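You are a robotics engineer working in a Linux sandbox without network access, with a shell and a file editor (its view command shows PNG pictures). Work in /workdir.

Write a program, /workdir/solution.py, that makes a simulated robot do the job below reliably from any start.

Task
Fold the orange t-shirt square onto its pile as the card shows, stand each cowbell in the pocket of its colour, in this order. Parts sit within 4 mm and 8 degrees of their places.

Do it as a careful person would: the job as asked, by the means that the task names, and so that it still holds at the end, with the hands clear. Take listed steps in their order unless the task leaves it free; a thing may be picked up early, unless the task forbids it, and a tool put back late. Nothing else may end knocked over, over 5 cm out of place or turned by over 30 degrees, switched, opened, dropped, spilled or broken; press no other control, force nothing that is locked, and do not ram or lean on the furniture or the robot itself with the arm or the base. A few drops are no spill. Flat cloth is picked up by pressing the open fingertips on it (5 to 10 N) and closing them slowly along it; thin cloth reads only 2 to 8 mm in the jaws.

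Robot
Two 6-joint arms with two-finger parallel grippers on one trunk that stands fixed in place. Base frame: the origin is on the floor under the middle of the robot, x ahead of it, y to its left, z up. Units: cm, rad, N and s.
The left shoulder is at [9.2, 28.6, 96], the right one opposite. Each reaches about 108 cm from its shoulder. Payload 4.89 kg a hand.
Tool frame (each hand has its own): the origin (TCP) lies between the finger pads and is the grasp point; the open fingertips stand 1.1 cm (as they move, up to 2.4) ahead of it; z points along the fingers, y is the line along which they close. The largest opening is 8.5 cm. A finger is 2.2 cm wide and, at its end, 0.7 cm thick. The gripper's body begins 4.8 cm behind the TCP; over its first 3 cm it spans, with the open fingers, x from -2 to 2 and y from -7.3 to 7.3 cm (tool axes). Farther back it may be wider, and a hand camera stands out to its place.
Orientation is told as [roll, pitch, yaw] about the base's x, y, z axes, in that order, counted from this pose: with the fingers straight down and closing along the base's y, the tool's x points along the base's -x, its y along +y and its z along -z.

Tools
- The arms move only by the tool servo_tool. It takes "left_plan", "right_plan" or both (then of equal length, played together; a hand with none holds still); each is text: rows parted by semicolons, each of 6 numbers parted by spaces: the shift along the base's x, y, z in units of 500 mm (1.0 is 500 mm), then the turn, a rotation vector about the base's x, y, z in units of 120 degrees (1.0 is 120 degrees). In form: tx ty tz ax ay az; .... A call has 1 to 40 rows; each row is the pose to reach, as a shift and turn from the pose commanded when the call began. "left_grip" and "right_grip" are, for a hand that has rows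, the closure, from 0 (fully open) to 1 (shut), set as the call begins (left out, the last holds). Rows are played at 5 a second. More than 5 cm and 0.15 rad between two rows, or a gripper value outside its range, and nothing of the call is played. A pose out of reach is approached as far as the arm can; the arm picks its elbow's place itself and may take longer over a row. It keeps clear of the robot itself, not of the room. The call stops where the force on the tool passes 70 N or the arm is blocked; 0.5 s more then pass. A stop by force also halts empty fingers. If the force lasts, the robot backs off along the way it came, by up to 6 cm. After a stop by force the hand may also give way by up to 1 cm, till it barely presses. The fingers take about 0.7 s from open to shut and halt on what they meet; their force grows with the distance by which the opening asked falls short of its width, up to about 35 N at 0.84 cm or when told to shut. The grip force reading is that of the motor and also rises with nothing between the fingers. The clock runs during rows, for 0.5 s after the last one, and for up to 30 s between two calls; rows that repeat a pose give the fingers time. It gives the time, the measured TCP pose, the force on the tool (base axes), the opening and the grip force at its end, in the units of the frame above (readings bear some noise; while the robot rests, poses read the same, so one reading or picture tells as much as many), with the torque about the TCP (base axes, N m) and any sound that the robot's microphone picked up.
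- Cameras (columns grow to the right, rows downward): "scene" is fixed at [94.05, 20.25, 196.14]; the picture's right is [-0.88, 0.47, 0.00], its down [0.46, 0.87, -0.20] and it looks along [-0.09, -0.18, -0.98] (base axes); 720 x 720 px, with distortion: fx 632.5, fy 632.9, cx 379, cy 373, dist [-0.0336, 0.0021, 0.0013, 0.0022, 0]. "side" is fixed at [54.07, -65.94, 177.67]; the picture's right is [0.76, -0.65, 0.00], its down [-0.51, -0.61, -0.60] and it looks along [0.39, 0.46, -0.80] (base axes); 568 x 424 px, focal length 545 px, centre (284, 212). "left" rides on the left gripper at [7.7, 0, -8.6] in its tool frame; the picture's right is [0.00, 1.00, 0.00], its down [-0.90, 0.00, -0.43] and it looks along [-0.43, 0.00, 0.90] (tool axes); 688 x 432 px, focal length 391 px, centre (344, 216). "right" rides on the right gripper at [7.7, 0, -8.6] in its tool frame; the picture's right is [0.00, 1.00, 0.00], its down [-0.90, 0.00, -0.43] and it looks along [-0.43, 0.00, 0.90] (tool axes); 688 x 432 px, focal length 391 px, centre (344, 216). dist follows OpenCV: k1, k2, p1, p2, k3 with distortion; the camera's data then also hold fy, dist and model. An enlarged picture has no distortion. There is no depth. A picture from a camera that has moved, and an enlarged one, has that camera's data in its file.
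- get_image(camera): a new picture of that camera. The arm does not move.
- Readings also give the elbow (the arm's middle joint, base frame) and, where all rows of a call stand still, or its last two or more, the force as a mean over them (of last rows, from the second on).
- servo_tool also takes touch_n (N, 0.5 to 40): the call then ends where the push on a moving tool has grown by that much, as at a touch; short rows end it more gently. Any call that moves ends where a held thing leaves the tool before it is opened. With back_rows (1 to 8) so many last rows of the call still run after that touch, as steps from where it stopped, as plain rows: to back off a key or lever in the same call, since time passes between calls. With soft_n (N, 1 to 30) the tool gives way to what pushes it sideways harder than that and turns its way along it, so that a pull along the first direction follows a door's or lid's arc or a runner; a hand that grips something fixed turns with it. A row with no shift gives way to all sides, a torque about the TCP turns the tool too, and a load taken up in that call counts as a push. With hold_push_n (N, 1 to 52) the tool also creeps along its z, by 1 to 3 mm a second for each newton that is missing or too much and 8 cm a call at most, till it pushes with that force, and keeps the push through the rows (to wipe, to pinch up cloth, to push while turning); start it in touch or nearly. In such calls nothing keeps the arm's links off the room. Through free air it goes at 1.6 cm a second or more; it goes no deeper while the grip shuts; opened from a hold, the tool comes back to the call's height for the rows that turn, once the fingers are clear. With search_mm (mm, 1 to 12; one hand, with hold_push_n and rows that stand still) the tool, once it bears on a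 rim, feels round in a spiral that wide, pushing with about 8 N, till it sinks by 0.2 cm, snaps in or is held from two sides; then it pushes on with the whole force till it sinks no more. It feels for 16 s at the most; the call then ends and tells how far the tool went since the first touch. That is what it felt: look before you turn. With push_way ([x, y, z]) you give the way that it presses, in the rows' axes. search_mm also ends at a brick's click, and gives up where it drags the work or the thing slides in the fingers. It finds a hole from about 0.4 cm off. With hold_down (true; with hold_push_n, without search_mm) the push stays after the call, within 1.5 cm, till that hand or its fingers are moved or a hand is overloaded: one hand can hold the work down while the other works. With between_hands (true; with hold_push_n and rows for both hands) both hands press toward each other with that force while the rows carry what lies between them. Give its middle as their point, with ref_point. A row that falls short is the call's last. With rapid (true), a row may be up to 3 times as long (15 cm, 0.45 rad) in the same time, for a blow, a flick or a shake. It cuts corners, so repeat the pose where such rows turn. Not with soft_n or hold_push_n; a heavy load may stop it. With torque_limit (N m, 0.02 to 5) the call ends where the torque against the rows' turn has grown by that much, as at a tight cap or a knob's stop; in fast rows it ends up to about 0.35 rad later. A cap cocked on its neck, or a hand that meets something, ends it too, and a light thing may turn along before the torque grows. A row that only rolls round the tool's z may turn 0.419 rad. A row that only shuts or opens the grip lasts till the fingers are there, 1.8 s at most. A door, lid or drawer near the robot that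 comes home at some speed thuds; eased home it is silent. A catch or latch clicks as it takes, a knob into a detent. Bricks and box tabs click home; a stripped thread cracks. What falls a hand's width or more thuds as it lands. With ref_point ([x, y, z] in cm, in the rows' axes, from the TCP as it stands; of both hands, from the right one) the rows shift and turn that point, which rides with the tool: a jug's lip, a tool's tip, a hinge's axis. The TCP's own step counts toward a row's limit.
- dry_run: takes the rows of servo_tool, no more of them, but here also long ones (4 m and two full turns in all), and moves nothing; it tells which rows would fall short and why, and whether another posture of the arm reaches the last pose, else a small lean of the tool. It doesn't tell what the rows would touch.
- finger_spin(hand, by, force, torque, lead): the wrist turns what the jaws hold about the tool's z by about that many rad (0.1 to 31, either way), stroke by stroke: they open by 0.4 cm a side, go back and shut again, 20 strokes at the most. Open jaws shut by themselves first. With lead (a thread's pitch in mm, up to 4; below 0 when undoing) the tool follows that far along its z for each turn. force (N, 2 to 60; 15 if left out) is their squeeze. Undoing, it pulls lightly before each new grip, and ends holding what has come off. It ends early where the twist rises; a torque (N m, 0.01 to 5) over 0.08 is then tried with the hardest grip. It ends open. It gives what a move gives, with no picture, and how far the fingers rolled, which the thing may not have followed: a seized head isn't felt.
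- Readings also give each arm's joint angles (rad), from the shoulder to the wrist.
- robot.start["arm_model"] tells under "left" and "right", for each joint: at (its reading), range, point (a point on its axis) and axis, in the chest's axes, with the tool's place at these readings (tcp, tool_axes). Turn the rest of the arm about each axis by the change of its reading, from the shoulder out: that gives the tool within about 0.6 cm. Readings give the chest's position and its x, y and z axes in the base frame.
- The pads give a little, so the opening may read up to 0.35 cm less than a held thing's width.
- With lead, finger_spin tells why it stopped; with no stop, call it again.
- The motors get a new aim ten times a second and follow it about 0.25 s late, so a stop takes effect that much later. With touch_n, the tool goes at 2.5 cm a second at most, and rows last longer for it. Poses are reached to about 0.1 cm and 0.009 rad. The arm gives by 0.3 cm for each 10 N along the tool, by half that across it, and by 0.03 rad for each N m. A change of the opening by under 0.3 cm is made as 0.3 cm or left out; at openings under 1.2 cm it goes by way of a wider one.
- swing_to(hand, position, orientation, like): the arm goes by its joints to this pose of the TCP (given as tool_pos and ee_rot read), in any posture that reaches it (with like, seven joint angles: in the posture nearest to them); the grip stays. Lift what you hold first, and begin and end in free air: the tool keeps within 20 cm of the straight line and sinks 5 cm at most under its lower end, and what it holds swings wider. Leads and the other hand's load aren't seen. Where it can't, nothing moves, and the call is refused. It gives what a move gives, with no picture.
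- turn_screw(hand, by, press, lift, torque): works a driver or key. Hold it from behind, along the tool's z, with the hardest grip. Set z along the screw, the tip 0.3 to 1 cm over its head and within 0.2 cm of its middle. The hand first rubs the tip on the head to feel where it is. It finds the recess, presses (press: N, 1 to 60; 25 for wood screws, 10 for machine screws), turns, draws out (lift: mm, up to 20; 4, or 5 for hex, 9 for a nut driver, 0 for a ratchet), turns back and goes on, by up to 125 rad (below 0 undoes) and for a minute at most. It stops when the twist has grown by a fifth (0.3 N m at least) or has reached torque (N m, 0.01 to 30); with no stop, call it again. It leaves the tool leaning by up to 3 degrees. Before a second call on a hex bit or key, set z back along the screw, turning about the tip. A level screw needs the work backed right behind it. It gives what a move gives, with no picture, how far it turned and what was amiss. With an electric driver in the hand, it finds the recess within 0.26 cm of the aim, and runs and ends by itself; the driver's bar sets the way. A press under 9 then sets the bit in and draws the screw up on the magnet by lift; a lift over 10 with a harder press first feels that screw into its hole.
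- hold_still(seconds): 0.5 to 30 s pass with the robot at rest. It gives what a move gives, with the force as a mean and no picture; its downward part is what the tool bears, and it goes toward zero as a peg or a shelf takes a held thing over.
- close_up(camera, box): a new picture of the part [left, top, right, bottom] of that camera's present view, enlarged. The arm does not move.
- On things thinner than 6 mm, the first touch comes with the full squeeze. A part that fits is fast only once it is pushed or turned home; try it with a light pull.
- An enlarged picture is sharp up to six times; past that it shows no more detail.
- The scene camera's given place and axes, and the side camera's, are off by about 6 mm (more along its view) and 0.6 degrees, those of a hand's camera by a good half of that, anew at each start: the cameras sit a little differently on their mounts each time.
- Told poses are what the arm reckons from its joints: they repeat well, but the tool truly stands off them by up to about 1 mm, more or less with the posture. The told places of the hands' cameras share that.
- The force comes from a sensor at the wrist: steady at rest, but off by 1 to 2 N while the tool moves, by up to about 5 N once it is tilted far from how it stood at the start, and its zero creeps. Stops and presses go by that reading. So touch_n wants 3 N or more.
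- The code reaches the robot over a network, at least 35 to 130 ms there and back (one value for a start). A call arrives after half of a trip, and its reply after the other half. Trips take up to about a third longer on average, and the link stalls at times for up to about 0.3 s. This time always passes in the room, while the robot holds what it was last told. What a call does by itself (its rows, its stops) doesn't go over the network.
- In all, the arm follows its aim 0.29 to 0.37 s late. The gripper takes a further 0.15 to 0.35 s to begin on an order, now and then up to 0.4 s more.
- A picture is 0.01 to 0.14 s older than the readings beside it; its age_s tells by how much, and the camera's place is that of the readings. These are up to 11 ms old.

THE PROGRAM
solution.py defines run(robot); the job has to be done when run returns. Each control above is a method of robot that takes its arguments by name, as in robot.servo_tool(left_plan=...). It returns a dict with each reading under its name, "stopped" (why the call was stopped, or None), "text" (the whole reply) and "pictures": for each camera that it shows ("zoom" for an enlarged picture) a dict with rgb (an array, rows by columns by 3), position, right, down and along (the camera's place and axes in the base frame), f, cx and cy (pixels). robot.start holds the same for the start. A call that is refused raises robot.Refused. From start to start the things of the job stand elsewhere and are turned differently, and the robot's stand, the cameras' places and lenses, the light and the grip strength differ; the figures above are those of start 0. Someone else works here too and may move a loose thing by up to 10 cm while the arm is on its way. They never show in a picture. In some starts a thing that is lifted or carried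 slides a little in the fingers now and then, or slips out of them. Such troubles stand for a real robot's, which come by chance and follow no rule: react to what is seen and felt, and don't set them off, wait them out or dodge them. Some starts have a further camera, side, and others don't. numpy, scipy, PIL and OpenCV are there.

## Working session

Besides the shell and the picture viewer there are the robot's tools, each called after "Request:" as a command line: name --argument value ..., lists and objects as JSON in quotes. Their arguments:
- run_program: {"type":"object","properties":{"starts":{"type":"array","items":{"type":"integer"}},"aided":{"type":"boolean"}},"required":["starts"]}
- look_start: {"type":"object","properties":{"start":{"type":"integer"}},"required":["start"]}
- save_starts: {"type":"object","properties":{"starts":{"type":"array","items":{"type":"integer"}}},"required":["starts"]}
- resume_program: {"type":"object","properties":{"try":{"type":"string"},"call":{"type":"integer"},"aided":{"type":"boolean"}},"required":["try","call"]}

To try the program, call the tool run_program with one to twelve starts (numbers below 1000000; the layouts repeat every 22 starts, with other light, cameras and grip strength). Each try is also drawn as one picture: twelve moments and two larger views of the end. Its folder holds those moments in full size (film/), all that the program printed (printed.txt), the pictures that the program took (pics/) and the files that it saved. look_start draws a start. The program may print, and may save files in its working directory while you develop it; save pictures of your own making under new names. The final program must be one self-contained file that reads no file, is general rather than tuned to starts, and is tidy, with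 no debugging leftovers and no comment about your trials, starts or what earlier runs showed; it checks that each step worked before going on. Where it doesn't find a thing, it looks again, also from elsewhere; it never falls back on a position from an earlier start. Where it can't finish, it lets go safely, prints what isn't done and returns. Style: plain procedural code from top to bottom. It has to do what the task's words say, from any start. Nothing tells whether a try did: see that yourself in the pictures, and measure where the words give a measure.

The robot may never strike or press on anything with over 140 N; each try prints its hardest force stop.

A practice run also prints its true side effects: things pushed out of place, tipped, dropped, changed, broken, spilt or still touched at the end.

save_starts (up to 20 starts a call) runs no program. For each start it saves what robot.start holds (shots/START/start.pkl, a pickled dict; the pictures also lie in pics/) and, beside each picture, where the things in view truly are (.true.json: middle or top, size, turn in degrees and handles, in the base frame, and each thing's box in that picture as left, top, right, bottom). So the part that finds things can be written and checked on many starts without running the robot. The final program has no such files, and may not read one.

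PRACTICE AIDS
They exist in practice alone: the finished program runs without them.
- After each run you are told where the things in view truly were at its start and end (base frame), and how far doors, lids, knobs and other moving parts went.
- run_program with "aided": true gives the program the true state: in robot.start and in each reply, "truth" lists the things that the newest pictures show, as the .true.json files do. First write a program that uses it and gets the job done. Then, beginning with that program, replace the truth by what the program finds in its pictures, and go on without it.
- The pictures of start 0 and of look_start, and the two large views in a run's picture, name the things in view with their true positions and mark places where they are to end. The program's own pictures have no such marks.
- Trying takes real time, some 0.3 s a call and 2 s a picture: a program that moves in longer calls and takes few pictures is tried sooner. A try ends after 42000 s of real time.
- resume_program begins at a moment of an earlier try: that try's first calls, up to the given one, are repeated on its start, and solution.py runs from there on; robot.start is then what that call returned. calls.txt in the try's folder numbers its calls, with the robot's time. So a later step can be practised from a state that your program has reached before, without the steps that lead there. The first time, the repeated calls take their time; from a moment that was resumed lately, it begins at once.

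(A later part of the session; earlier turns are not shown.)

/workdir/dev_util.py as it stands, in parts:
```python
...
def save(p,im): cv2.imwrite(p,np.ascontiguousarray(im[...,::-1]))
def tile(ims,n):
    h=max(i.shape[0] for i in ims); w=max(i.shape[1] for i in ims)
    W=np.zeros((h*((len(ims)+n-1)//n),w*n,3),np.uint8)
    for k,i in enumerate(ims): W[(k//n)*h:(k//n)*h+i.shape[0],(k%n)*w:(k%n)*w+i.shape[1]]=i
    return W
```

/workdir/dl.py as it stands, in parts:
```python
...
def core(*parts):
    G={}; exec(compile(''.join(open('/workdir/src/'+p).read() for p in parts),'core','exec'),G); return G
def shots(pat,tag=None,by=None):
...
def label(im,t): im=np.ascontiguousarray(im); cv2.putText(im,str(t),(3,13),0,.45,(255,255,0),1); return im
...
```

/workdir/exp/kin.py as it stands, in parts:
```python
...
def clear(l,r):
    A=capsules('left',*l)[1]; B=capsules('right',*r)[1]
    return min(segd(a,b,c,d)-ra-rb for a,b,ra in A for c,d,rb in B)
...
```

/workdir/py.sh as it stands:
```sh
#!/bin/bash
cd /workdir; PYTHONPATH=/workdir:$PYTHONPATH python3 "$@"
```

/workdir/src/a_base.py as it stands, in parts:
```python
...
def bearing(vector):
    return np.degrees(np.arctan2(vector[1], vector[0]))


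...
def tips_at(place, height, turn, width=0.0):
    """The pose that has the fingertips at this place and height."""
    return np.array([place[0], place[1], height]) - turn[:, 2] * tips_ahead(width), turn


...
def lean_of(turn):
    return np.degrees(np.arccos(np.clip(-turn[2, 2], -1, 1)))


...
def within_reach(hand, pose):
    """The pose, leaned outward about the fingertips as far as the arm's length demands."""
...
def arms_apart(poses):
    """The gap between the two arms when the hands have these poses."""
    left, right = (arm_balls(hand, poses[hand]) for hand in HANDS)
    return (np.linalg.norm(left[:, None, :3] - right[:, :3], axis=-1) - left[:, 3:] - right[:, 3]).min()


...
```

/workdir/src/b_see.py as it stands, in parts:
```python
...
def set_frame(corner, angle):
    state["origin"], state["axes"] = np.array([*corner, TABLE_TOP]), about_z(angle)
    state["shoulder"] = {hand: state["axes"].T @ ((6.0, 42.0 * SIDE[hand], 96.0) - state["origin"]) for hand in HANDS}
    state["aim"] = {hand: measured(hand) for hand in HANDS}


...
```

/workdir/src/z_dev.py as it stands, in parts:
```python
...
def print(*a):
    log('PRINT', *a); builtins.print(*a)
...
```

```bash
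cd /workdir && sed -E 's/real=[0-9]+//' runs/016_start1587/log.txt | sed -n '214,234p;283,328p' | cut -c1-200; grep -nE 'STOP.*held' runs/01[4-6]_*/log.txt | sed -E 's/real=[0-9]+//' | cut -c1-210
```

```text
201 let_go_of_bell<carry_bell<seat_bells t=464.4    | l [24.7, -34.5, 17.0] F[-1.1, 0.2, -0.9] w3.59 g0
CARRIED gold True {'into_pocket': True}
202 travel<look<survey t=467.7    | l [9.3, -24.0, 42.2] F[-0.7, 0.1, 0.6] w8.51 g0 | r [-33.9, -59.7, 28.1] F[-1.0, 0.2, -0.1] w8.51 g0
204 travel<look<survey t=471.4    | l [36.4, -24.0, 38.3] F[-1.2, 0.8, -0.2] w8.51 g0 | r [-33.9, -59.7, 28.1] F[-1.2, -0.3, -0.6] w8.51 g0
SURVEY board [22.2, -23.63] 12.68 gol[24.6, -34.2] sil[41.5, -35.5] gre[22.3, -5.4] red[41.5, -43.0] blu[52.0, -23.5] seated 1
206 travel<pick_bell<carry_bell t=474.5    | l [41.5, -35.6, 11.0] F[-0.7, 0.4, -0.5] w8.51 g0 | r [-33.9, -59.7, 28.1] F[-1.3, -0.6, 0.0] w8.51 g0
208 pick_bell<carry_bell<seat_bells t=476.1    | l [41.5, -35.6, 7.9] F[-1.2, 0.3, 0.1] w4.52 g0
209 pick_bell<carry_bell<seat_bells t=479.4    | l [41.5, -35.5, 1.9] F[-0.6, 0.8, 0.1] w4.52 g0
210 set_fingers<pick_bell<carry_bell t=481.4    | l [41.5, -35.5, 1.7] F[-0.5, 1.2, 0.3] w2.36 g30
PICK silver ('left', 0, 2.5, [23.4, -28.9])
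211 carry_bell<seat_bells t=483.2  STOP stopped in row 7 (left hand): the held thing left   | l [38.7, -34.6, 10.7] F[-0.1, 1.1, 0.3] w0.00 g18
212 set_fingers<let_go_of_bell<carry_bell t=485.1    | l [38.7, -34.6, 10.9] F[-0.1, 0.6, -0.1] w3.59 g0
213 let_go_of_bell<carry_bell<seat_bells t=486.4    | l [38.7, -34.5, 17.1] F[-0.8, -0.3, -0.3] w3.59 g0
CARRIED silver False {'into_pocket': True}
214 travel<look<survey t=490.2    | l [9.4, -24.0, 42.2] F[-0.4, 0.0, 0.5] w8.51 g0 | r [-33.9, -59.7, 28.1] F[-0.8, -0.3, 0.1] w8.51 g0
216 travel<look<survey t=493.8    | l [36.4, -24.0, 38.4] F[-1.5, 0.2, 0.3] w8.51 g0 | r [-33.9, -59.7, 28.1] F[-0.9, 0.0, 0.1] w8.51 g0
SURVEY board [22.28, -23.6] 12.68 gol[24.7, -34.1] sil[41.6, -35.4] gre[22.3, -5.5] red[41.5, -43.1] blu[52.0, -23.5] seated 1
218 travel<pick_bell<carry_bell t=496.8    | l [41.6, -35.4, 11.0] F[-0.6, 0.3, -0.3] w8.51 g0 | r [-33.9, -59.7, 28.1] F[-0.7, -0.1, -0.3] w8.51 g0
220 pick_bell<carry_bell<seat_bells t=498.4    | l [41.5, -35.5, 7.9] F[-0.4, -0.1, 0.8] w4.52 g0
221 pick_bell<carry_bell<seat_bells t=501.7    | l [41.5, -35.4, 1.9] F[-1.2, 0.0, 0.7] w4.52 g0
222 set_fingers<pick_bell<carry_bell t=503.6    | l [41.5, -35.4, 1.7] F[-0.8, -0.1, 0.8] w2.36 g30
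268 pick_bell<carry_bell<seat_bells t=597.8    | l [51.9, -23.5, 8.0] F[-0.9, 0.3, 0.0] w4.48 g0
269 pick_bell<carry_bell<seat_bells t=601.1    | l [51.9, -23.5, 2.0] F[-0.9, 0.2, 0.6] w4.48 g0
270 set_fingers<pick_bell<carry_bell t=603.2    | l [51.9, -23.5, 1.8] F[-0.4, 0.4, 0.6] w2.36 g31
PICK blue ('left', 0, 2.5, [19.9, -13.1])
271 carry_bell<seat_bells t=605.9  STOP stopped in row 12 (left hand): the held thing left ['heard: thud'] | l [33.1, -17.4, 10.9] F[-0.8, 0.1, 0.4] w0.00 g23
272 set_fingers<let_go_of_bell<carry_bell t=607.8    | l [33.1, -17.4, 11.0] F[-0.6, -0.3, 0.2] w3.59 g0
273 let_go_of_bell<carry_bell<seat_bells t=609.1    | l [33.1, -17.3, 17.1] F[-0.8, 0.3, -0.5] w3.59 g0
CARRIED blue False {'into_pocket': True}
274 travel<look<survey t=614.6    | l [9.3, -24.0, 42.2] F[-0.5, 0.1, 0.1] w8.47 g0 | r [-34.0, -59.7, 28.1] F[0.1, -0.5, 0.0] w8.51 g0
SURVEY board [22.28, -23.6] 12.48 sil[23.4, -28.9] red[22.3, -23.6] gol[24.6, -34.1] gre[21.1, -18.3] blu[33.6, -25.4] LYING seated 4
276 travel<pick_bell<carry_bell t=620.0    | l [33.9, -24.9, 9.5] F[-0.5, 0.3, -0.5] w8.47 g0 | r [-33.9, -59.7, 28.1] F[-0.8, 0.3, 0.3] w8.51 g0
278 pick_bell<carry_bell<set_aside t=621.6    | l [33.8, -24.9, 6.7] F[0.1, 0.0, 1.0] w5.60 g0
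279 pick_bell<carry_bell<set_aside t=624.3  STOP stopped in row 11 (left hand): the force on the to  | l [33.9, -24.9, 2.5] F[-1.5, -0.1, 1.0] w5.60 g0
280 set_fingers<let_go_of_bell<pick_bell t=625.9    | l [33.8, -24.9, 2.3] F[-1.4, 0.0, 0.7] w4.67 g0
281 let_go_of_bell<pick_bell<carry_bell t=627.8    | l [33.8, -24.9, 17.2] F[-0.6, 0.4, 0.1] w4.67 g0
PICK blue None
CARRIED blue False {}
282 travel<look<survey t=633.1    | l [9.3, -24.0, 42.2] F[-1.0, 0.8, 0.3] w8.47 g0 | r [-34.0, -59.7, 28.1] F[-0.7, 0.2, -0.3] w8.51 g0
SURVEY board [22.25, -23.63] 12.8 sil[23.4, -28.9] red[22.2, -23.6] gol[24.6, -34.2] gre[21.1, -18.4] blu[34.6, -30.7] LYING seated 4
284 travel<pick_bell<carry_bell t=638.7    | l [34.9, -30.3, 9.6] F[-0.8, 0.0, 0.6] w8.47 g0 | r [-33.9, -59.7, 28.1] F[-1.1, -0.9, -0.1] w8.51 g0
286 pick_bell<carry_bell<set_aside t=640.5    | l [34.7, -30.2, 6.7] F[-0.9, 0.0, 1.0] w5.60 g0
287 pick_bell<carry_bell<set_aside t=643.7    | l [34.7, -30.2, 0.7] F[-0.5, 0.4, 0.6] w5.60 g0
288 set_fingers<pick_bell<carry_bell t=645.8    | l [34.7, -30.2, 0.4] F[-0.6, 0.5, 0.5] w3.55 g30
PICK blue ('left', 0, 3.6, [32.5, -22.0])
289 carry_bell<set_aside<seat_bells t=653.7    | l [32.7, -22.4, 2.6] F[-1.2, 0.6, 0.5] w3.55 g31
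290 lower_bell<carry_bell<set_aside t=654.9    | l [32.7, -22.5, 1.4] F[-0.5, 0.4, 1.0] w3.55 g30
291 lower_bell<carry_bell<set_aside t=657.2  STOP stopped in row 8 (left hand): the force on the too  | l [32.7, -22.5, 0.4] F[-1.3, 0.3, 0.6] w3.55 g30
LOWER -0.0
292 set_fingers<let_go_of_bell<carry_bell t=659.0    | l [32.7, -22.5, 0.5] F[-1.7, 0.4, 0.7] w4.71 g0
293 let_go_of_bell<carry_bell<set_aside t=660.9    | l [32.7, -22.4, 17.2] F[-0.6, -0.3, -0.1] w4.71 g0
CARRIED blue True {}
294 travel<look<survey t=665.8    | l [9.3, -24.0, 42.2] F[0.0, 0.6, 0.2] w8.51 g0 | r [-33.9, -59.7, 28.1] F[-0.4, -0.4, -0.5] w8.51 g0
SURVEY board [22.28, -23.63] 12.48 sil[23.4, -28.9] red[22.3, -23.6] gol[24.6, -34.2] gre[21.1, -18.4] blu[32.5, -22.2] LYING seated 4
296 travel<pick_bell<carry_bell t=670.7    | l [30.0, -17.8, 8.4] F[1.5, -1.5, -0.7] w8.51 g0 | r [-33.9, -59.7, 28.1] F[-1.0, 0.2, 0.1] w8.51 g0
298 pick_bell<carry_bell<set_aside t=672.4    | l [30.9, -19.2, 6.1] F[1.9, -2.0, -0.9] w5.60 g0
299 pick_bell<carry_bell<set_aside t=675.8    | l [32.6, -22.4, 1.2] F[1.4, -1.8, -0.7] w5.60 g0
300 set_fingers<pick_bell<carry_bell t=677.9    | l [32.7, -22.6, 1.0] F[1.3, -1.7, -0.8] w3.51 g31
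PICK blue ('left', 37, 3.6, [32.5, -22.0])
301 carry_bell<set_aside<seat_bells t=679.8    | l [32.7, -22.5, 3.2] F[2.0, -2.1, -0.3] w3.51 g31
302 lower_bell<carry_bell<set_aside t=681.0    | l [32.8, -22.5, 2.2] F[0.8, -1.9, -1.5] w3.51 g30
303 lower_bell<carry_bell<set_aside t=683.4  STOP stopped in row 9 (left hand): the force on the too  | l [32.7, -22.5, 1.0] F[2.1, -2.0, -0.7] w3.51 g31
LOWER -0.03
304 set_fingers<let_go_of_bell<carry_bell t=685.0    | l [32.7, -22.4, 1.1] F[2.1, -2.0, -0.8] w4.71 g0
305 let_go_of_bell<carry_bell<set_aside t=687.1    | l [31.3, -19.7, 17.2] F[1.6, -1.8, -1.0] w4.71 g0
CARRIED blue True {}
306 travel<look<survey t=691.4    | l [9.4, -24.0, 42.2] F[-0.5, -0.1, 0.0] w8.51 g0 | r [-33.9, -59.7, 28.1] F[-0.6, -0.2, 0.7] w8.51 g0
runs/016_start1587/log.txt:224:211 carry_bell<seat_bells t=483.2  STOP stopped in row 7 (left hand): the held thing left   | l [38.7, -34.6, 10.7] F[-0.1, 1.1, 0.3] w0.00 g18
runs/016_start1587/log.txt:287:271 carry_bell<seat_bells t=605.9  STOP stopped in row 12 (left hand): the held thing left ['heard: thud'] | l [33.1, -17.4, 10.9] F[-0.8, 0.1, 0.4] w0.00 g23
runs/016_start1587/log.txt:369:342 carry_bell<set_aside<seat_bells t=771.5  STOP stopped in row 4 (left hand): the held thing left   | l [32.9, -22.5, 5.0] F[1.5, -1.9, -0.8] w0.80 g2
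runs/016_start1587/log.txt:408:376 carry_bell<set_aside<seat_bells t=847.6  STOP stopped in row 19 (left hand): the held thing left  | l [32.6, -22.1, 8.3] F[2.0, -2.6, -1.2] w0.00 g24
runs/016_start1587/log.txt:419:386 carry_bell<set_aside<seat_bells t=871.9  STOP stopped in row 28 (left hand): the held thing left  | l [32.5, -22.0, 4.6] F[-0.6, 1.8, 3.0] w0.00 g25
runs/016_start1591/log.txt:254:262 slide_board<arrange<put_board_back t=618.6  STOP stopped in row 6 (left hand): the held thing left   | l [12.6, -15.1, -0.0] F[-0.3, -0.2, 1.4] w6.60 g25
runs/016_start1604/log.txt:210:191 carry_bell<seat_bells t=448.8  STOP stopped in row 5 (left hand): the held thing left   | l [6.4, -13.8, 9.4] F[-0.7, 0.3, -0.2] w0.00 g18
```

```bash
cd /workdir && cat dl.py; python3 - <<'E'
from dl import *
G=core('a_base.py','b_see.py','c_find.py'); g=type('g',(),G); st=G['state']
S=list(shots('016_start1587'))
for i,s in enumerate(S[-16:]): print(len(S)-16+i,s['n'],s['by'],s['truth'].get('gold cowbell'))
E
```

```text
import sys,glob,pickle,numpy as np,cv2,os
sys.path.insert(0,'/workdir')
from dev_util import tile,save
def core(*parts):
    G={}; exec(compile(''.join(open('/workdir/src/'+p).read() for p in parts),'core','exec'),G); return G
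def shots(pat,tag=None,by=None):
    for d in sorted(glob.glob('/workdir/runs/'+pat)):
        if not os.path.exists(d+'/shots.pkl'): continue
        files=[f for f in sorted(glob.glob(d+'/pics/*.png'),key=lambda f:int(os.path.basename(f).split('_')[0])) if not os.path.basename(f).startswith('000_')]
        for i,s in enumerate(pickle.load(open(d+'/shots.pkl','rb'))):
            if tag and not (s['tag'] or '').startswith(tag): continue
            if by and by not in s['by']: continue
            f=files[i:i+1]
            if not f: continue
            s['shot']['rgb']=cv2.imread(f[0])[...,::-1].copy(); s['dir']=d; s['start']=int(d.split('start')[-1].split('_')[0]); s['file']=f[0]
            yield s
def tru(s,name):
    t=s['truth'][name]; return s['axes'].T@(np.array(t['centre'])-s['origin']),t.get('yaw',0)-np.degrees(np.arctan2(s['axes'][1,0],s['axes'][0,0])),t.get('tilt',0)
def label(im,t): im=np.ascontiguousarray(im); cv2.putText(im,str(t),(3,13),0,.45,(255,255,0),1); return im
def setup(G,s,cal={}):
    """put the core's state to that of a saved shot; returns the shot, calibrated"""
    st=G['state']; st.clear(); h=s['shot']['camera']
    st.update(origin=s['origin'],axes=s['axes'],reply=s['reply'],tint=dict(s['tint']),mount=dict(s['mount']))
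    G['set_frame'](s['origin'][:2],G['bearing'](s['axes'][:,0]))
    pic=dict(s['shot']); pic['position']=s['axes']@pic['position']+s['origin']
    for n in('right','down','along'): pic[n]=s['axes']@pic[n]
    if h!='scene' and h not in s['mount']:
        k=(s['dir'],h)
        if k not in cal:
            sv=[x for x in shots(os.path.basename(s['dir'])) if x['shot']['camera']==h]; sv=sv[-1] if s['start']%22==16 and h=='left' else sv[0]
            p2=dict(sv['shot'])
            for n in('right','down','along'): p2[n]=sv['axes']@p2[n]
            st['reply']=sv['reply']; G['note_mount'](h,p2); G['note_tint'](sv['shot'],(30,-60),(28,58)); cal[k]=(st['mount'][h],st['tint'][h]); st['reply']=s['reply']
        st['mount'][h],st['tint'][h]=cal[k]
    return G['in_table_frame'](pic,h)
93 424 look<survey<seat_bells {'name': 'gold cowbell', 'centre': [72.1, 8.6, 79.0], 'size': [3.7, 2.5, 5.9], 'yaw': -122.0, 'tilt': 15, 'foot_top_z': [75.8, 82.1]}
94 426 look<survey<seat_bells {'name': 'gold cowbell', 'centre': [72.1, 8.6, 79.0], 'size': [3.7, 2.5, 5.9], 'yaw': -122.0, 'tilt': 15, 'foot_top_z': [75.8, 82.1]}
95 428 look<survey<seat_bells {'name': 'gold cowbell', 'centre': [72.1, 8.6, 79.0], 'size': [3.7, 2.5, 5.9], 'yaw': -122.0, 'tilt': 15, 'foot_top_z': [75.8, 82.1]}
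96 430 look<survey<seat_bells {'name': 'gold cowbell', 'centre': [72.1, 8.6, 79.0], 'size': [3.7, 2.5, 5.9], 'yaw': -122.0, 'tilt': 15, 'foot_top_z': [75.8, 82.1]}
97 432 look<survey<seat_bells {'name': 'gold cowbell', 'centre': [72.1, 8.6, 79.0], 'size': [3.7, 2.5, 5.9], 'yaw': -122.0, 'tilt': 15, 'foot_top_z': [75.8, 82.1]}
98 434 look<survey<seat_bells {'name': 'gold cowbell', 'centre': [72.1, 8.6, 79.0], 'size': [3.7, 2.5, 5.9], 'yaw': -122.0, 'tilt': 15, 'foot_top_z': [75.8, 82.1]}
99 436 look<survey<seat_bells {'name': 'gold cowbell', 'centre': [72.1, 8.6, 79.0], 'size': [3.7, 2.5, 5.9], 'yaw': -122.0, 'tilt': 15, 'foot_top_z': [75.8, 82.1]}
100 438 look<survey<seat_bells {'name': 'gold cowbell', 'centre': [72.1, 8.6, 79.0], 'size': [3.7, 2.5, 5.9], 'yaw': -122.0, 'tilt': 15, 'foot_top_z': [75.8, 82.1]}
101 440 look<survey<seat_bells {'name': 'gold cowbell', 'centre': [72.1, 8.6, 79.0], 'size': [3.7, 2.5, 5.9], 'yaw': -122.0, 'tilt': 15, 'foot_top_z': [75.8, 82.1]}
102 442 look<survey<seat_bells {'name': 'gold cowbell', 'centre': [72.1, 8.6, 79.0], 'size': [3.7, 2.5, 5.9], 'yaw': -122.0, 'tilt': 15, 'foot_top_z': [75.8, 82.1]}
103 444 look<survey<seat_bells {'name': 'gold cowbell', 'centre': [72.1, 8.6, 79.0], 'size': [3.7, 2.5, 5.9], 'yaw': -122.0, 'tilt': 15, 'foot_top_z': [75.8, 82.1]}
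104 446 look<survey<seat_bells {'name': 'gold cowbell', 'centre': [72.1, 8.6, 79.0], 'size': [3.7, 2.5, 5.9], 'yaw': -122.0, 'tilt': 15, 'foot_top_z': [75.8, 82.1]}
105 448 look<survey<seat_bells {'name': 'gold cowbell', 'centre': [72.1, 8.6, 79.0], 'size': [3.7, 2.5, 5.9], 'yaw': -122.0, 'tilt': 15, 'foot_top_z': [75.8, 82.1]}
106 450 look<survey<seat_bells {'name': 'gold cowbell', 'centre': [72.1, 8.6, 79.0], 'size': [3.7, 2.5, 5.9], 'yaw': -122.0, 'tilt': 15, 'foot_top_z': [75.8, 82.1]}
107 452 look<survey<seat_bells {'name': 'gold cowbell', 'centre': [72.1, 8.6, 79.0], 'size': [3.7, 2.5, 5.9], 'yaw': -122.0, 'tilt': 15, 'foot_top_z': [75.8, 82.1]}
108 454 look<survey<seat_bells {'name': 'gold cowbell', 'centre': [72.1, 8.6, 79.0], 'size': [3.7, 2.5, 5.9], 'yaw': -122.0, 'tilt': 15, 'foot_top_z': [75.8, 82.1]}
```

```bash
cd /workdir && python3 - <<'E'
from dl import *
S=list(shots('016_start1587'))
last=None
for i,s in enumerate(S):
    t=s['truth'].get('gold cowbell')
    if t and (t['centre'],t['tilt'])!=last: last=(t['centre'],t['tilt']); print(i,s['n'],s['by'],t['centre'],t['yaw'],t['tilt'])
for i,s in enumerate(S):
    if 'check' in s['by']: k=i
pick=[k,k+1]+[i for i,s in enumerate(S) if s['n'] in (194,195,196,197,202,274)]
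print(pick,[S[i]['n'] for i in pick])
save('tmp/a.jpg',tile([label(S[i]['shot']['rgb'],S[i]['n']) for i in pick[:6]],2))
E
sed -E 's/real=[0-9]+//' runs/016_start1587/log.txt | sed -n '203,215p' | cut -c1-200
```

```text
0 2 look<first_survey [57.7, 5.3, 76.9] -94.0 0
8 42 look<survey<arrange [89.6, 27.8, 76.9] -94.0 0
39 196 seat_held_bell<carry_bell<seat_bells [72.5, 8.4, 80.9] -122.0 0
40 203 look<survey<seat_bells [72.1, 8.6, 79.0] -122.0 15
[84, 85, 39] [406, 408, 196]
192 pick_bell<carry_bell<seat_bells t=448.0    | l [50.5, -32.6, 7.4] F[-0.6, 0.5, 0.1] w4.52 g0
193 pick_bell<carry_bell<seat_bells t=451.3    | l [50.5, -32.6, 1.4] F[-0.2, -0.5, -0.2] w4.52 g0
194 set_fingers<pick_bell<carry_bell t=453.4    | l [50.5, -32.6, 1.2] F[-0.3, -0.6, -0.2] w2.39 g31
PICK gold ('left', 0, 2.5, [24.7, -34.1])
195 carry_bell<seat_bells t=457.0    | l [24.7, -34.2, 5.2] F[-0.6, -0.2, -0.1] w2.39 g31
HELD gold fit-exp [-0.0, 0.0, -0.4] swing 0.0 true-exp [-0.01, 0.03, -0.51] tilt 0 true-fit [-0.01, 0.03, -0.11] board true-fit [-0.18, 0.39, -0.0]
197 seat_held_bell<carry_bell<seat_bells t=458.5    | l [24.7, -34.5, 4.3] F[-0.8, 0.6, -0.8] w2.39 g30
198 lower_bell<seat_held_bell<carry_bell t=459.3    | l [24.7, -34.5, 4.2] F[-0.6, 0.2, -0.2] w2.39 g30
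199 lower_bell<seat_held_bell<carry_bell t=461.1  STOP stopped in row 6 (left hand): the force on the too  | l [24.7, -34.5, 3.7] F[-1.2, 0.2, 0.9] w2.39 g31
LOWER 0.04
200 set_fingers<let_go_of_bell<carry_bell t=462.8    | l [24.7, -34.5, 3.8] F[-1.2, 0.1, 0.2] w3.59 g0
201 let_go_of_bell<carry_bell<seat_bells t=464.4    | l [24.7, -34.5, 17.0] F[-1.1, 0.2, -0.9] w3.59 g0
CARRIED gold True {'into_pocket': True}
```

View /workdir/tmp/a.jpg

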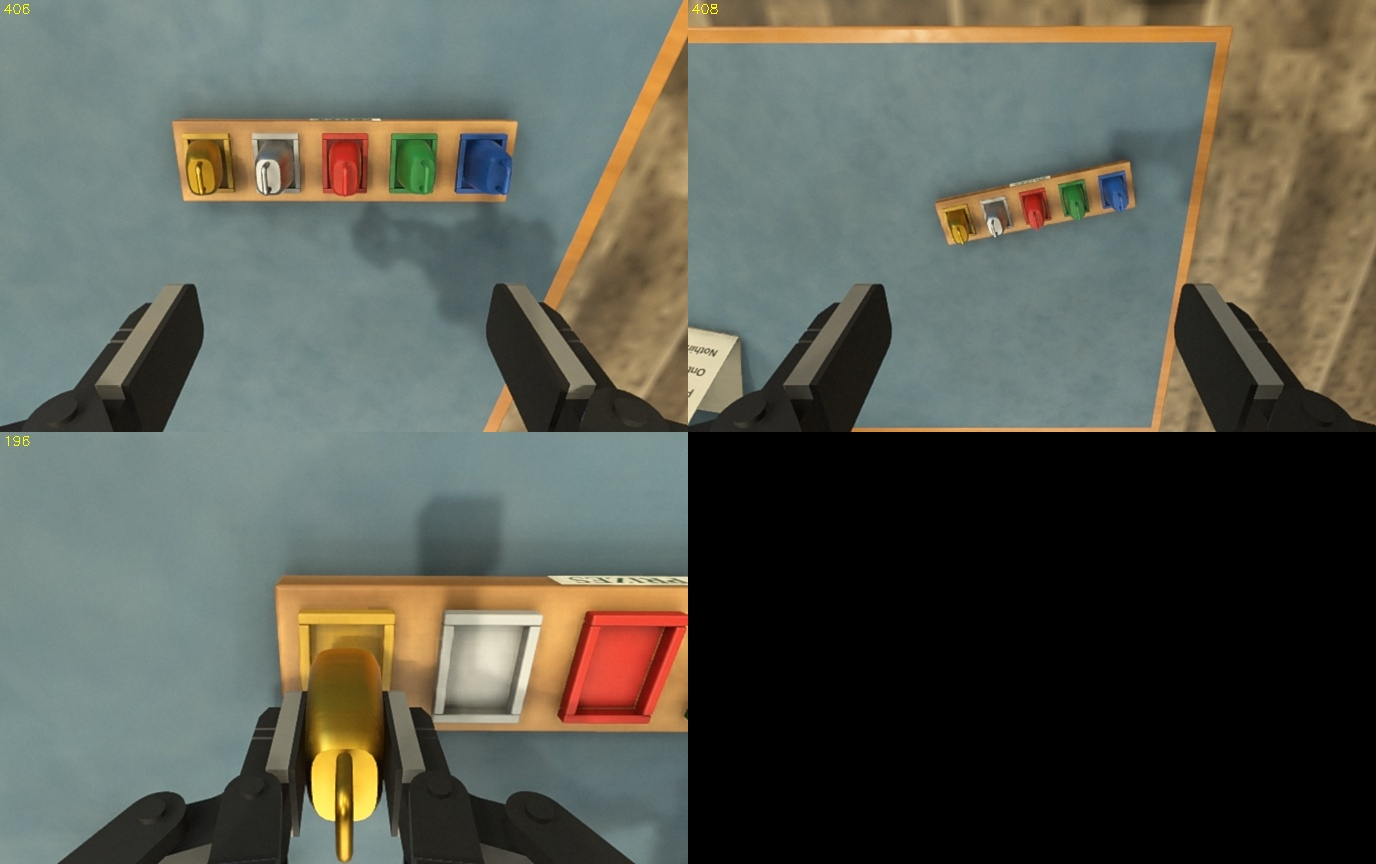

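```bash
cd /workdir
grep -hE 'meet|body' runs/01[56]_*/log.txt | sed -E 's/real=[0-9]+//' | cut -c1-330 | head; cat > tmp/gaps.py <<'E'
from dl import *
G=core('a_base.py','b_see.py','c_find.py'); g=type('g',(),G); st=G['state']
for s in shots('01[56]_*'):
    if 'marks' in s and len(s['marks'])>=2:
        st.clear(); st.update(origin=s['origin'],axes=s['axes'],reply=s['reply']); g.set_frame(s['origin'][:2],g.bearing(s['axes'][:,0]))
        out=[]
        for z in (0,6,17):
            P={h:g.within_reach(h,g.tips_at(p,z,R,w)) for h,p,R,w in s['marks'][:2]}; out.append(g.arms_apart(P))
        if min(out)<5.5: print(s['start'],s['start']%22,s['by'][-28:],np.round(out,1),[(h,np.round(p,1).tolist(),round(g.lean_of(R))) for h,p,R,w in s['marks'][:2]])
E
./py.sh tmp/gaps.py
```

```text
069 travel<pinch<pinch t=172.3   ['left hand out of reach, approached as far as the arm can: row 8 (row 8: the arm would meet the other arm; short by 1.0 cm and 0.017 rad)'] | l [4.1, -73.6, 21.2] F[-0.9, 2.3, 0.1] w4.20 g0 | r [10.3, -82.3, 19.4] F[0.0, -0.4, -0.7] w4.20 g0
080 travel<pinch<pinch t=203.7   ['left hand out of reach, approached as far as the arm can: row 8 (row 8: the arm would meet the other arm; short by 0.9 cm and 0.017 rad)'] | l [4.3, -73.9, 21.1] F[-0.7, 1.7, 0.3] w4.64 g0 | r [10.6, -82.8, 19.4] F[0.7, 0.1, -0.1] w4.60 g0
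091 travel<pinch<pinch t=235.9   ['left hand out of reach, approached as far as the arm can: row 8 (row 8: the arm would meet the other arm; short by 1.0 cm and 0.017 rad)'] | l [4.3, -74.0, 21.3] F[-1.0, 1.9, 0.3] w5.00 g0 | r [10.7, -82.7, 19.5] F[0.9, 0.1, -0.4] w5.04 g0
068 travel<pinch<pinch t=176.6   ['left hand out of reach, approached as far as the arm can: row 9 (row 9: the arm would meet the other arm; short by 1.9 cm and 0.035 rad)', 'right hand out of reach, approached as far as the arm can: row 9 (row 9: the arm would meet the other arm; short by 3.2 cm and 0.017 rad)'] | l [2.1, -68.7
083 travel<pinch<pinch t=219.1   ['left hand out of reach, approached as far as the arm can: row 8 (row 8: the arm would meet the other arm; short by 1.0 cm and 0.017 rad)'] | l [2.0, -71.0, 22.0] F[2.0, 1.0, 0.0] w4.64 g0 | r [5.5, -78.2, 20.2] F[-0.5, 0.1, 0.7] w4.64 g0
092 travel<look<look_at_shirt t=247.9   ['left hand out of reach, approached as far as the arm can: row 5 (row 5: the arm would meet the other arm; short by 2.1 cm and 0.035 rad)', 'right hand out of reach, approached as far as the arm can: row 5 (row 5: the arm would meet the other arm; short by 2.2 cm and 0.017 rad)'] | l [-0.
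098 travel<pinch<pinch t=263.9   ['left hand out of reach, approached as far as the arm can: row 9 (row 9: the arm would meet the other arm; short by 2.4 cm and 0.052 rad)', 'right hand out of reach, approached as far as the arm can: row 9 (row 9: the arm would meet the other arm; short by 3.0 cm and 0.017 rad)'] | l [1.8, -69.4
042 draw_cloth<lay_face_down<fold_shirt t=111.1   ["right hand out of reach, approached as far as the arm can: row 4 (row 4: the arm would meet the robot's body; short by 0.6 cm and 0.0 rad)"] | l [-3.5, -33.3, 1.3] F[-0.6, -3.4, 1.6] w0.24 g39 | r [-2.1, -73.0, 1.7] F[2.3, 4.8, -2.1] w0.32 g38
093 travel<pinch<pinch t=248.3   ['left hand out of reach, approached as far as the arm can: row 9 (row 9: the arm would meet the other arm; short by 2.3 cm and 0.052 rad)', 'right hand out of reach, approached as far as the arm can: row 9 (row 9: the arm would meet the other arm; short by 3.0 cm and 0.017 rad)'] | l [2.5, -60.3
108 travel<pinch<pinch t=292.0   ['left hand out of reach, approached as far as the arm can: row 9 (row 9: the arm would meet the other arm; short by 1.8 cm and 0.035 rad)'] | l [2.5, -61.4, 20.9] F[0.2, -0.2, 0.4] w4.65 g0 | r [9.3, -68.5, 19.3] F[0.1, 0.2, 0.8] w4.65 g0
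1320 0 k<look_at_shirt<fold_in_half [3.6 3.6 3.6] [('right', [17.1, -77.4], 12), ('left', [3.1, -78.7], 39)]
1320 0 k<look_at_shirt<fold_in_half [3.6 3.6 3.6] [('right', [17.3, -77.7], 12), ('left', [3.3, -79.0], 39)]
1320 0 k<look_at_shirt<fold_in_half [3.6 3.6 3.6] [('right', [17.6, -77.8], 12), ('left', [3.6, -79.3], 39)]
1366 2 k<look_at_shirt<fold_in_half [4.4 4.4 4.5] [('right', [18.1, -71.9], 12), ('left', [4.1, -74.9], 39)]
1390 4 <look_at_shirt<lay_face_down [4.6 4.6 3.2] [('left', [7.0, -41.6], 33), ('right', [28.0, -39.8], 12)]
1390 4 k<look_at_shirt<fold_in_half [4.  4.  3.9] [('right', [15.7, -71.1], 12), ('left', [1.7, -74.4], 39)]
1390 4 k<look_at_shirt<fold_in_half [5.7 5.5 4.1] [('right', [15.5, -71.4], 12), ('left', [1.5, -79.7], 39)]
1390 4 k<look_at_shirt<fold_in_half [4.  4.  3.6] [('right', [15.2, -72.5], 12), ('left', [1.2, -75.9], 39)]
1533 15 k<look_at_shirt<fold_in_half [3.7 3.7 3.7] [('right', [17.5, -74.6], 12), ('left', [3.5, -76.6], 39)]
1559 19 <look_at_shirt<lay_face_down [5.  5.  4.4] [('left', [6.2, -29.5], 33), ('right', [28.8, -29.1], 12)]
1559 19 k<look_at_shirt<fold_in_half [4.1 4.1 3.9] [('right', [16.2, -63.0], 12), ('left', [2.2, -66.6], 39)]
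1559 19 k<look_at_shirt<fold_in_half [4.1 4.1 4.2] [('right', [16.2, -64.3], 12), ('left', [2.2, -67.4], 39)]
1559 19 k<look_at_shirt<fold_in_half [4.1 4.1 4.3] [('right', [16.1, -65.2], 12), ('left', [2.1, -68.1], 39)]
1575 13 <look_at_shirt<lay_face_down [ 0.9  1.  -0.5] [('left', [7.6, -33.9], 33), ('right', [27.9, -32.0], 12)]
1584 0 k<look_at_shirt<fold_in_half [4.2 4.2 4.2] [('left', [5.6, -78.6], 39), ('right', [18.4, -77.9], 7)]
1585 1 k<look_at_shirt<fold_in_half [4.2 4.2 4.2] [('left', [5.0, -73.5], 39), ('right', [17.7, -74.1], 7)]
1587 3 k<look_at_shirt<fold_in_half [4.3 4.3 4.3] [('right', [2.7, -17.0], 39), ('left', [15.2, -14.7], 7)]
1588 4 <look_at_shirt<lay_face_down [3.4 3.4 2.5] [('left', [7.8, -42.9], 39), ('right', [26.2, -38.6], 24)]
1589 5 k<look_at_shirt<fold_in_half [4.1 4.1 3.4] [('left', [16.8, -78.0], 7), ('right', [4.2, -77.6], 39)]
1591 7 k<look_at_shirt<fold_in_half [4.2 4.2 4.2] [('left', [5.4, -71.7], 39), ('right', [15.1, -71.2], 12)]
1592 8 k<look_at_shirt<fold_in_half [3.7 3.7 3.7] [('left', [4.9, -68.8], 39), ('right', [18.6, -67.9], 11)]
1593 9 <look_at_shirt<lay_face_down [3.4 3.4 2.5] [('left', [7.6, -42.9], 39), ('right', [26.0, -38.7], 24)]
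1601 17 look<spread_shirt<fold_shirt [3.8 3.6 2.1] [('left', [8.2, -61.5], 27), ('right', [22.7, -75.0], 19)]
1602 18 k<look_at_shirt<fold_in_half [3.5 3.5 3.5] [('left', [5.0, -70.7], 39), ('right', [18.4, -71.0], 11)]
1604 20 k<look_at_shirt<fold_in_half [3.8 3.8 3.8] [('left', [4.5, -72.3], 39), ('right', [16.9, -72.8], 7)]
```

```bash
cd /workdir && grep -hE 'draw_cloth<fold_over<fold_(far|in)' runs/016_*/log.txt | sed -E 's/real=[0-9]+//; s/draw_cloth<fold_over<//' | cut -c1-150; grep -hE 'slide_pile|SLIDEP' runs/016_start158[57]/log.txt runs/016_start1604/log.txt | sed -E 's/real=[0-9]+//' | cut -c1-170 | head -30
```

```text
063 fold_far_side t=170.1    | l [12.1, -39.2, 1.4] F[-0.3, -2.1, -0.2] w0.23 g38 | r [10.4, -66.2, 1.4] F[-0.1, 1.2, 1.1] w0.23 g38
074 fold_in_half t=206.6    | l [4.4, -42.4, 2.4] F[-0.4, -0.9, -0.4] w0.27 g38 | r [17.2, -43.0, 2.4] F[0.3, -0.7, 0.1] w0.36 g38
087 fold_far_side t=211.4    | l [15.4, -33.3, 1.4] F[-1.6, 2.1, -0.8] w0.23 g31 | r [10.3, -61.7, 1.4] F[0.4, -1.0, -1.4] w0.23 g31
097 fold_in_half t=237.9    | l [5.8, -36.0, 2.4] F[-2.1, 1.4, -0.9] w0.16 g31 | r [18.6, -35.2, 2.4] F[0.6, -0.9, 2.3] w0.20 g30
095 fold_far_side t=244.5    | l [4.6, -26.6, 1.4] F[1.0, -2.6, -1.0] w0.29 g31 | r [14.1, -54.7, 1.4] F[-0.7, -0.3, 1.1] w0.21 g31
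103 fold_in_half t=267.8    | l [17.7, -52.8, 2.5] F[-1.0, 0.1, 0.2] w0.29 g31 | r [4.8, -50.4, 2.4] F[-1.2, -0.1, 2.4] w0.25 g31
063 fold_far_side t=169.9    | l [14.6, -38.4, 1.4] F[0.8, -1.5, 1.0] w0.24 g34 | r [8.6, -63.4, 1.5] F[2.5, -0.9, 1.6] w0.24 g34
073 fold_in_half t=195.6    | l [18.2, -41.6, 2.4] F[-0.2, -1.4, 1.1] w0.32 g34 | r [5.6, -41.9, 2.4] F[1.6, -3.6, -1.5] w0.35 g34
063 fold_far_side t=163.1    | l [13.7, -31.9, 1.4] F[1.7, -1.1, 0.0] w0.33 g45 | r [5.9, -58.6, 1.7] F[0.8, -1.6, 9.2] w0.29 g45
073 fold_in_half t=191.4    | l [6.1, -33.4, 2.4] F[1.6, -1.4, -1.0] w0.20 g45 | r [15.9, -33.8, 2.4] F[0.3, -2.0, -0.4] w0.33 g45
063 fold_far_side t=160.6    | l [13.0, -29.9, 1.4] F[-1.4, 0.0, -1.0] w0.24 g31 | r [11.1, -57.7, 1.5] F[0.0, -0.3, 1.0] w0.29 g31
074 fold_in_half t=195.6    | l [4.6, -32.1, 2.4] F[-2.2, -2.1, -0.9] w0.16 g31 | r [18.2, -32.8, 2.4] F[0.0, -0.5, 0.6] w0.24 g30
104 fold_far_side t=271.6    | l [6.6, -36.4, 1.4] F[0.2, 0.8, 0.3] w0.24 g36 | r [27.5, -60.3, 1.4] F[-0.2, -0.2, 0.4] w0.24 g36
109 fold_far_side t=278.9    | l [7.1, -28.6, 1.6] F[10.1, 0.3, 0.6] w0.29 g34 | r [32.2, -58.1, 1.3] F[-11.6, -0.2, -0.2] w0.21 g34
063 fold_far_side t=162.2    | l [13.4, -32.0, 1.4] F[-0.4, 1.0, 0.7] w0.24 g20 | r [8.9, -57.6, 1.4] F[-0.9, -0.7, 2.3] w0.32 g20
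073 fold_in_half t=188.8    | l [4.9, -35.6, 2.4] F[0.1, 0.7, 1.2] w0.32 g19 | r [18.3, -35.3, 2.3] F[-0.6, 0.4, -0.5] w0.24 g20
063 fold_far_side t=165.1    | l [13.6, -32.6, 1.4] F[0.3, 0.1, 1.3] w0.24 g22 | r [9.0, -57.8, 1.4] F[1.9, 0.7, 0.5] w0.24 g23
073 fold_in_half t=192.6    | l [5.4, -36.2, 2.4] F[-0.8, 0.5, 1.4] w0.35 g22 | r [17.8, -35.7, 2.4] F[0.3, -1.2, 0.3] w0.24 g23
SLIDEPILE [16.22, -91.01] [16.22, -91.01] -5.44 [10.7, 9.11] pile0 [17.6, -91.2, 1.0] -8 pile1 [16.6, -91.0, 3.1] -5
110 travel<slide_pile<put_on_pile t=282.1    | l [38.3, 12.7, 28.3] F[-0.5, 0.3, 0.1] w8.47 g0 | r [13.6, -96.0, 7.5] F[-0.7, 0.3, -0.4] w8.47 g0
111 slide_pile<put_on_pile<fold_shirt t=284.5  STOP stopped in row 9 (right hand): the force on the to  | r [13.6, -96.0, 4.4] F[-0.1, -0.9, 1.2] w8.51 g0
112 slide_pile<put_on_pile<fold_shirt t=288.7    | r [13.0, -71.0, 4.1] F[3.5, -3.2, 9.3] w8.57 g2
113 slide_pile<put_on_pile<fold_shirt t=290.2    | r [13.0, -70.8, 11.5] F[0.6, 0.2, 0.0] w8.47 g0
116 travel<slide_pile<put_on_pile t=295.1    | l [38.3, 12.7, 28.3] F[-1.5, -0.4, -0.2] w8.47 g0 | r [12.9, -73.3, 7.0] F[-0.8, -0.2, 0.0] w8.47 g0
117 slide_pile<put_on_pile<fold_shirt t=297.5  STOP stopped in row 9 (right hand): the force on the to  | r [12.9, -73.4, 3.9] F[-1.4, 0.7, -0.1] w8.51 g0
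118 slide_pile<put_on_pile<fold_shirt t=298.8    | r [13.0, -70.9, 3.7] F[1.3, -2.6, 4.4] w8.51 g2
119 slide_pile<put_on_pile<fold_shirt t=300.2    | r [12.9, -70.8, 11.4] F[-0.4, -0.3, -0.2] w8.47 g0
SLIDEPILE [14.55, -72.09] [14.65, -73.49] -9.46 [10.72, 10.37] pile0 [16.3, -76.5, 1.0] -13 pile1 [15.5, -72.0, 3.1] -11
153 travel<slide_pile<put_on_pile t=376.1    | l [38.3, 12.7, 27.8] F[-1.1, -0.6, -0.8] w8.51 g0 | r [13.2, -72.1, 8.9] F[-1.0, -0.5, 0.1] w8.51 g0
154 slide_pile<put_on_pile<fold_shirt t=378.7  STOP stopped in row 10 (right hand): the force on the t  | r [13.2, -72.2, 5.6] F[-0.4, 0.0, 3.3] w8.57 g0
155 slide_pile<put_on_pile<fold_shirt t=382.8    | r [13.7, -95.8, 5.0] F[-3.4, 3.0, 8.3] w8.61 g0
156 slide_pile<put_on_pile<fold_shirt t=384.4    | r [13.6, -95.9, 12.4] F[1.0, -0.8, -1.0] w8.51 g0
159 travel<slide_pile<put_on_pile t=388.9    | l [38.3, 12.7, 27.8] F[-0.4, -0.5, -0.7] w8.51 g0 | r [13.2, -92.3, 8.9] F[-0.9, 0.3, -1.1] w8.51 g0
160 slide_pile<put_on_pile<fold_shirt t=391.4  STOP stopped in row 10 (right hand): the force on the t  | r [13.2, -92.4, 5.5] F[-1.0, -0.2, 2.7] w8.51 g0
161 slide_pile<put_on_pile<fold_shirt t=392.9    | r [13.6, -95.9, 5.1] F[-3.3, 2.7, 5.7] w8.61 g0
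162 slide_pile<put_on_pile<fold_shirt t=394.5    | r [13.6, -96.0, 12.7] F[0.1, -0.5, 0.0] w8.51 g0
165 travel<slide_pile<put_on_pile t=399.0    | l [38.3, 12.7, 27.8] F[-1.0, 0.4, -0.6] w8.51 g0 | r [13.2, -92.7, 9.2] F[0.1, -0.5, -1.0] w8.51 g0
166 slide_pile<put_on_pile<fold_shirt t=401.5  STOP stopped in row 10 (right hand): the force on the t  | r [13.2, -92.7, 5.8] F[-1.0, 0.3, 2.6] w8.51 g0
167 slide_pile<put_on_pile<fold_shirt t=403.0    | r [13.6, -96.1, 5.2] F[-2.1, 0.7, 3.6] w8.64 g1
168 slide_pile<put_on_pile<fold_shirt t=404.4    | r [13.6, -96.1, 13.0] F[0.0, -0.5, -0.7] w8.51 g0
SLIDEPILE [15.08, -97.31] [14.68, -94.01] 0.0 [11.2, 10.9] pile0 [16.6, -94.7, 1.0] -11 pile1 [15.2, -97.1, 3.1] -6
SLIDEPILE [19.52, -89.61] [19.52, -89.61] -2.49 [10.72, 9.02] pile0 [21.1, -89.7, 1.0] -6 pile1 [20.1, -89.7, 3.1] -3
```

```bash
cd /workdir && grep -hE '^PILE|slide_pile<put.*(hold|F)' runs/016_start1587/log.txt | grep -v -E '^[0-9]+ travel' | sed -E 's/real=[0-9]+//' | cut -c1-150; grep -lE ' slide_pile<' runs/01[56]_*/log.txt; grep -hE '^PILE|^OVERH' runs/016_start1585/log.txt | cut -c1-600
```

```text
PILE [15.08, -97.31] -5.19 [10.67, 9.51] pile0 [16.9, -97.8, 1.0] -8 pile1 [15.9, -97.5, 3.1] -6
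111 slide_pile<put_on_pile<fold_shirt t=284.5  STOP stopped in row 9 (right hand): the force on the to  | r [13.6, -96.0, 4.4] F[-0.1, -0.9, 1.2] w8.5
112 slide_pile<put_on_pile<fold_shirt t=288.7    | r [13.0, -71.0, 4.1] F[3.5, -3.2, 9.3] w8.57 g2
113 slide_pile<put_on_pile<fold_shirt t=290.2    | r [13.0, -70.8, 11.5] F[0.6, 0.2, 0.0] w8.47 g0
PILE [14.5, -74.67] -7.31 [10.71, 10.27] pile0 [16.2, -77.8, 1.0] -10 pile1 [15.2, -73.4, 3.1] -7
117 slide_pile<put_on_pile<fold_shirt t=297.5  STOP stopped in row 9 (right hand): the force on the to  | r [12.9, -73.4, 3.9] F[-1.4, 0.7, -0.1] w8.5
118 slide_pile<put_on_pile<fold_shirt t=298.8    | r [13.0, -70.9, 3.7] F[1.3, -2.6, 4.4] w8.51 g2
119 slide_pile<put_on_pile<fold_shirt t=300.2    | r [12.9, -70.8, 11.4] F[-0.4, -0.3, -0.2] w8.47 g0
PILE [14.65, -73.49] -9.46 [10.72, 10.37] pile0 [16.3, -76.5, 1.0] -13 pile1 [15.5, -72.0, 3.1] -11
PILE [14.62, -73.49] -9.46 [10.72, 10.39] pile0 [16.3, -76.5, 1.0] -13 pile1 [15.5, -72.0, 3.1] -11
154 slide_pile<put_on_pile<fold_shirt t=378.7  STOP stopped in row 10 (right hand): the force on the t  | r [13.2, -72.2, 5.6] F[-0.4, 0.0, 3.3] w8.57
155 slide_pile<put_on_pile<fold_shirt t=382.8    | r [13.7, -95.8, 5.0] F[-3.4, 3.0, 8.3] w8.61 g0
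156 slide_pile<put_on_pile<fold_shirt t=384.4    | r [13.6, -95.9, 12.4] F[1.0, -0.8, -1.0] w8.51 g0
PILE [14.71, -93.58] -96.17 [11.24, 10.93] pile0 [16.6, -94.7, 1.0] -11 pile1 [15.2, -97.1, 3.1] -6
160 slide_pile<put_on_pile<fold_shirt t=391.4  STOP stopped in row 10 (right hand): the force on the t  | r [13.2, -92.4, 5.5] F[-1.0, -0.2, 2.7] w8.5
161 slide_pile<put_on_pile<fold_shirt t=392.9    | r [13.6, -95.9, 5.1] F[-3.3, 2.7, 5.7] w8.61 g0
162 slide_pile<put_on_pile<fold_shirt t=394.5    | r [13.6, -96.0, 12.7] F[0.1, -0.5, 0.0] w8.51 g0
PILE [14.68, -93.91] 0.0 [11.2, 11.0] pile0 [16.6, -94.7, 1.0] -11 pile1 [15.2, -97.1, 3.1] -6
166 slide_pile<put_on_pile<fold_shirt t=401.5  STOP stopped in row 10 (right hand): the force on the t  | r [13.2, -92.7, 5.8] F[-1.0, 0.3, 2.6] w8.51
167 slide_pile<put_on_pile<fold_shirt t=403.0    | r [13.6, -96.1, 5.2] F[-2.1, 0.7, 3.6] w8.64 g1
168 slide_pile<put_on_pile<fold_shirt t=404.4    | r [13.6, -96.1, 13.0] F[0.0, -0.5, -0.7] w8.51 g0
PILE [14.68, -94.01] 0.0 [11.2, 10.9] pile0 [16.6, -94.7, 1.0] -11 pile1 [15.2, -97.1, 3.1] -6
runs/016_start1587/log.txt
PILE [16.22, -91.01] -5.44 [10.7, 9.11] pile0 [17.6, -91.2, 1.0] -8 pile1 [16.6, -91.0, 3.1] -5
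PILE [16.22, -91.1] -4.51 [10.71, 9.05] pile0 [17.6, -91.2, 1.0] -8 pile1 [16.6, -91.0, 3.1] -5
OVERHANG [0.16, 0.68, 0.63, 1.35] pile0 [17.6, -91.6, 1.0] -7 pile1 [16.6, -92.7, 3.1] -1 {'centre': [14.5, -90.0, 5.5], 'corners': [[5.9, -98.3, 5.1], [23.4, -98.6, 6.0], [26.6, -81.8, 2.5], [6.2, -80.9, 5.7]], 'top_z': 82.2, 'own_corners': [[26.5, -87.7, 4.6], [25.0, -93.8, 5.2], [9.1, -93.5, 5.3], [16.9, -83.9, 6.7]], 'lies_open': 0.2, 'neck': [25.2, -92.1, 5.6]}
```

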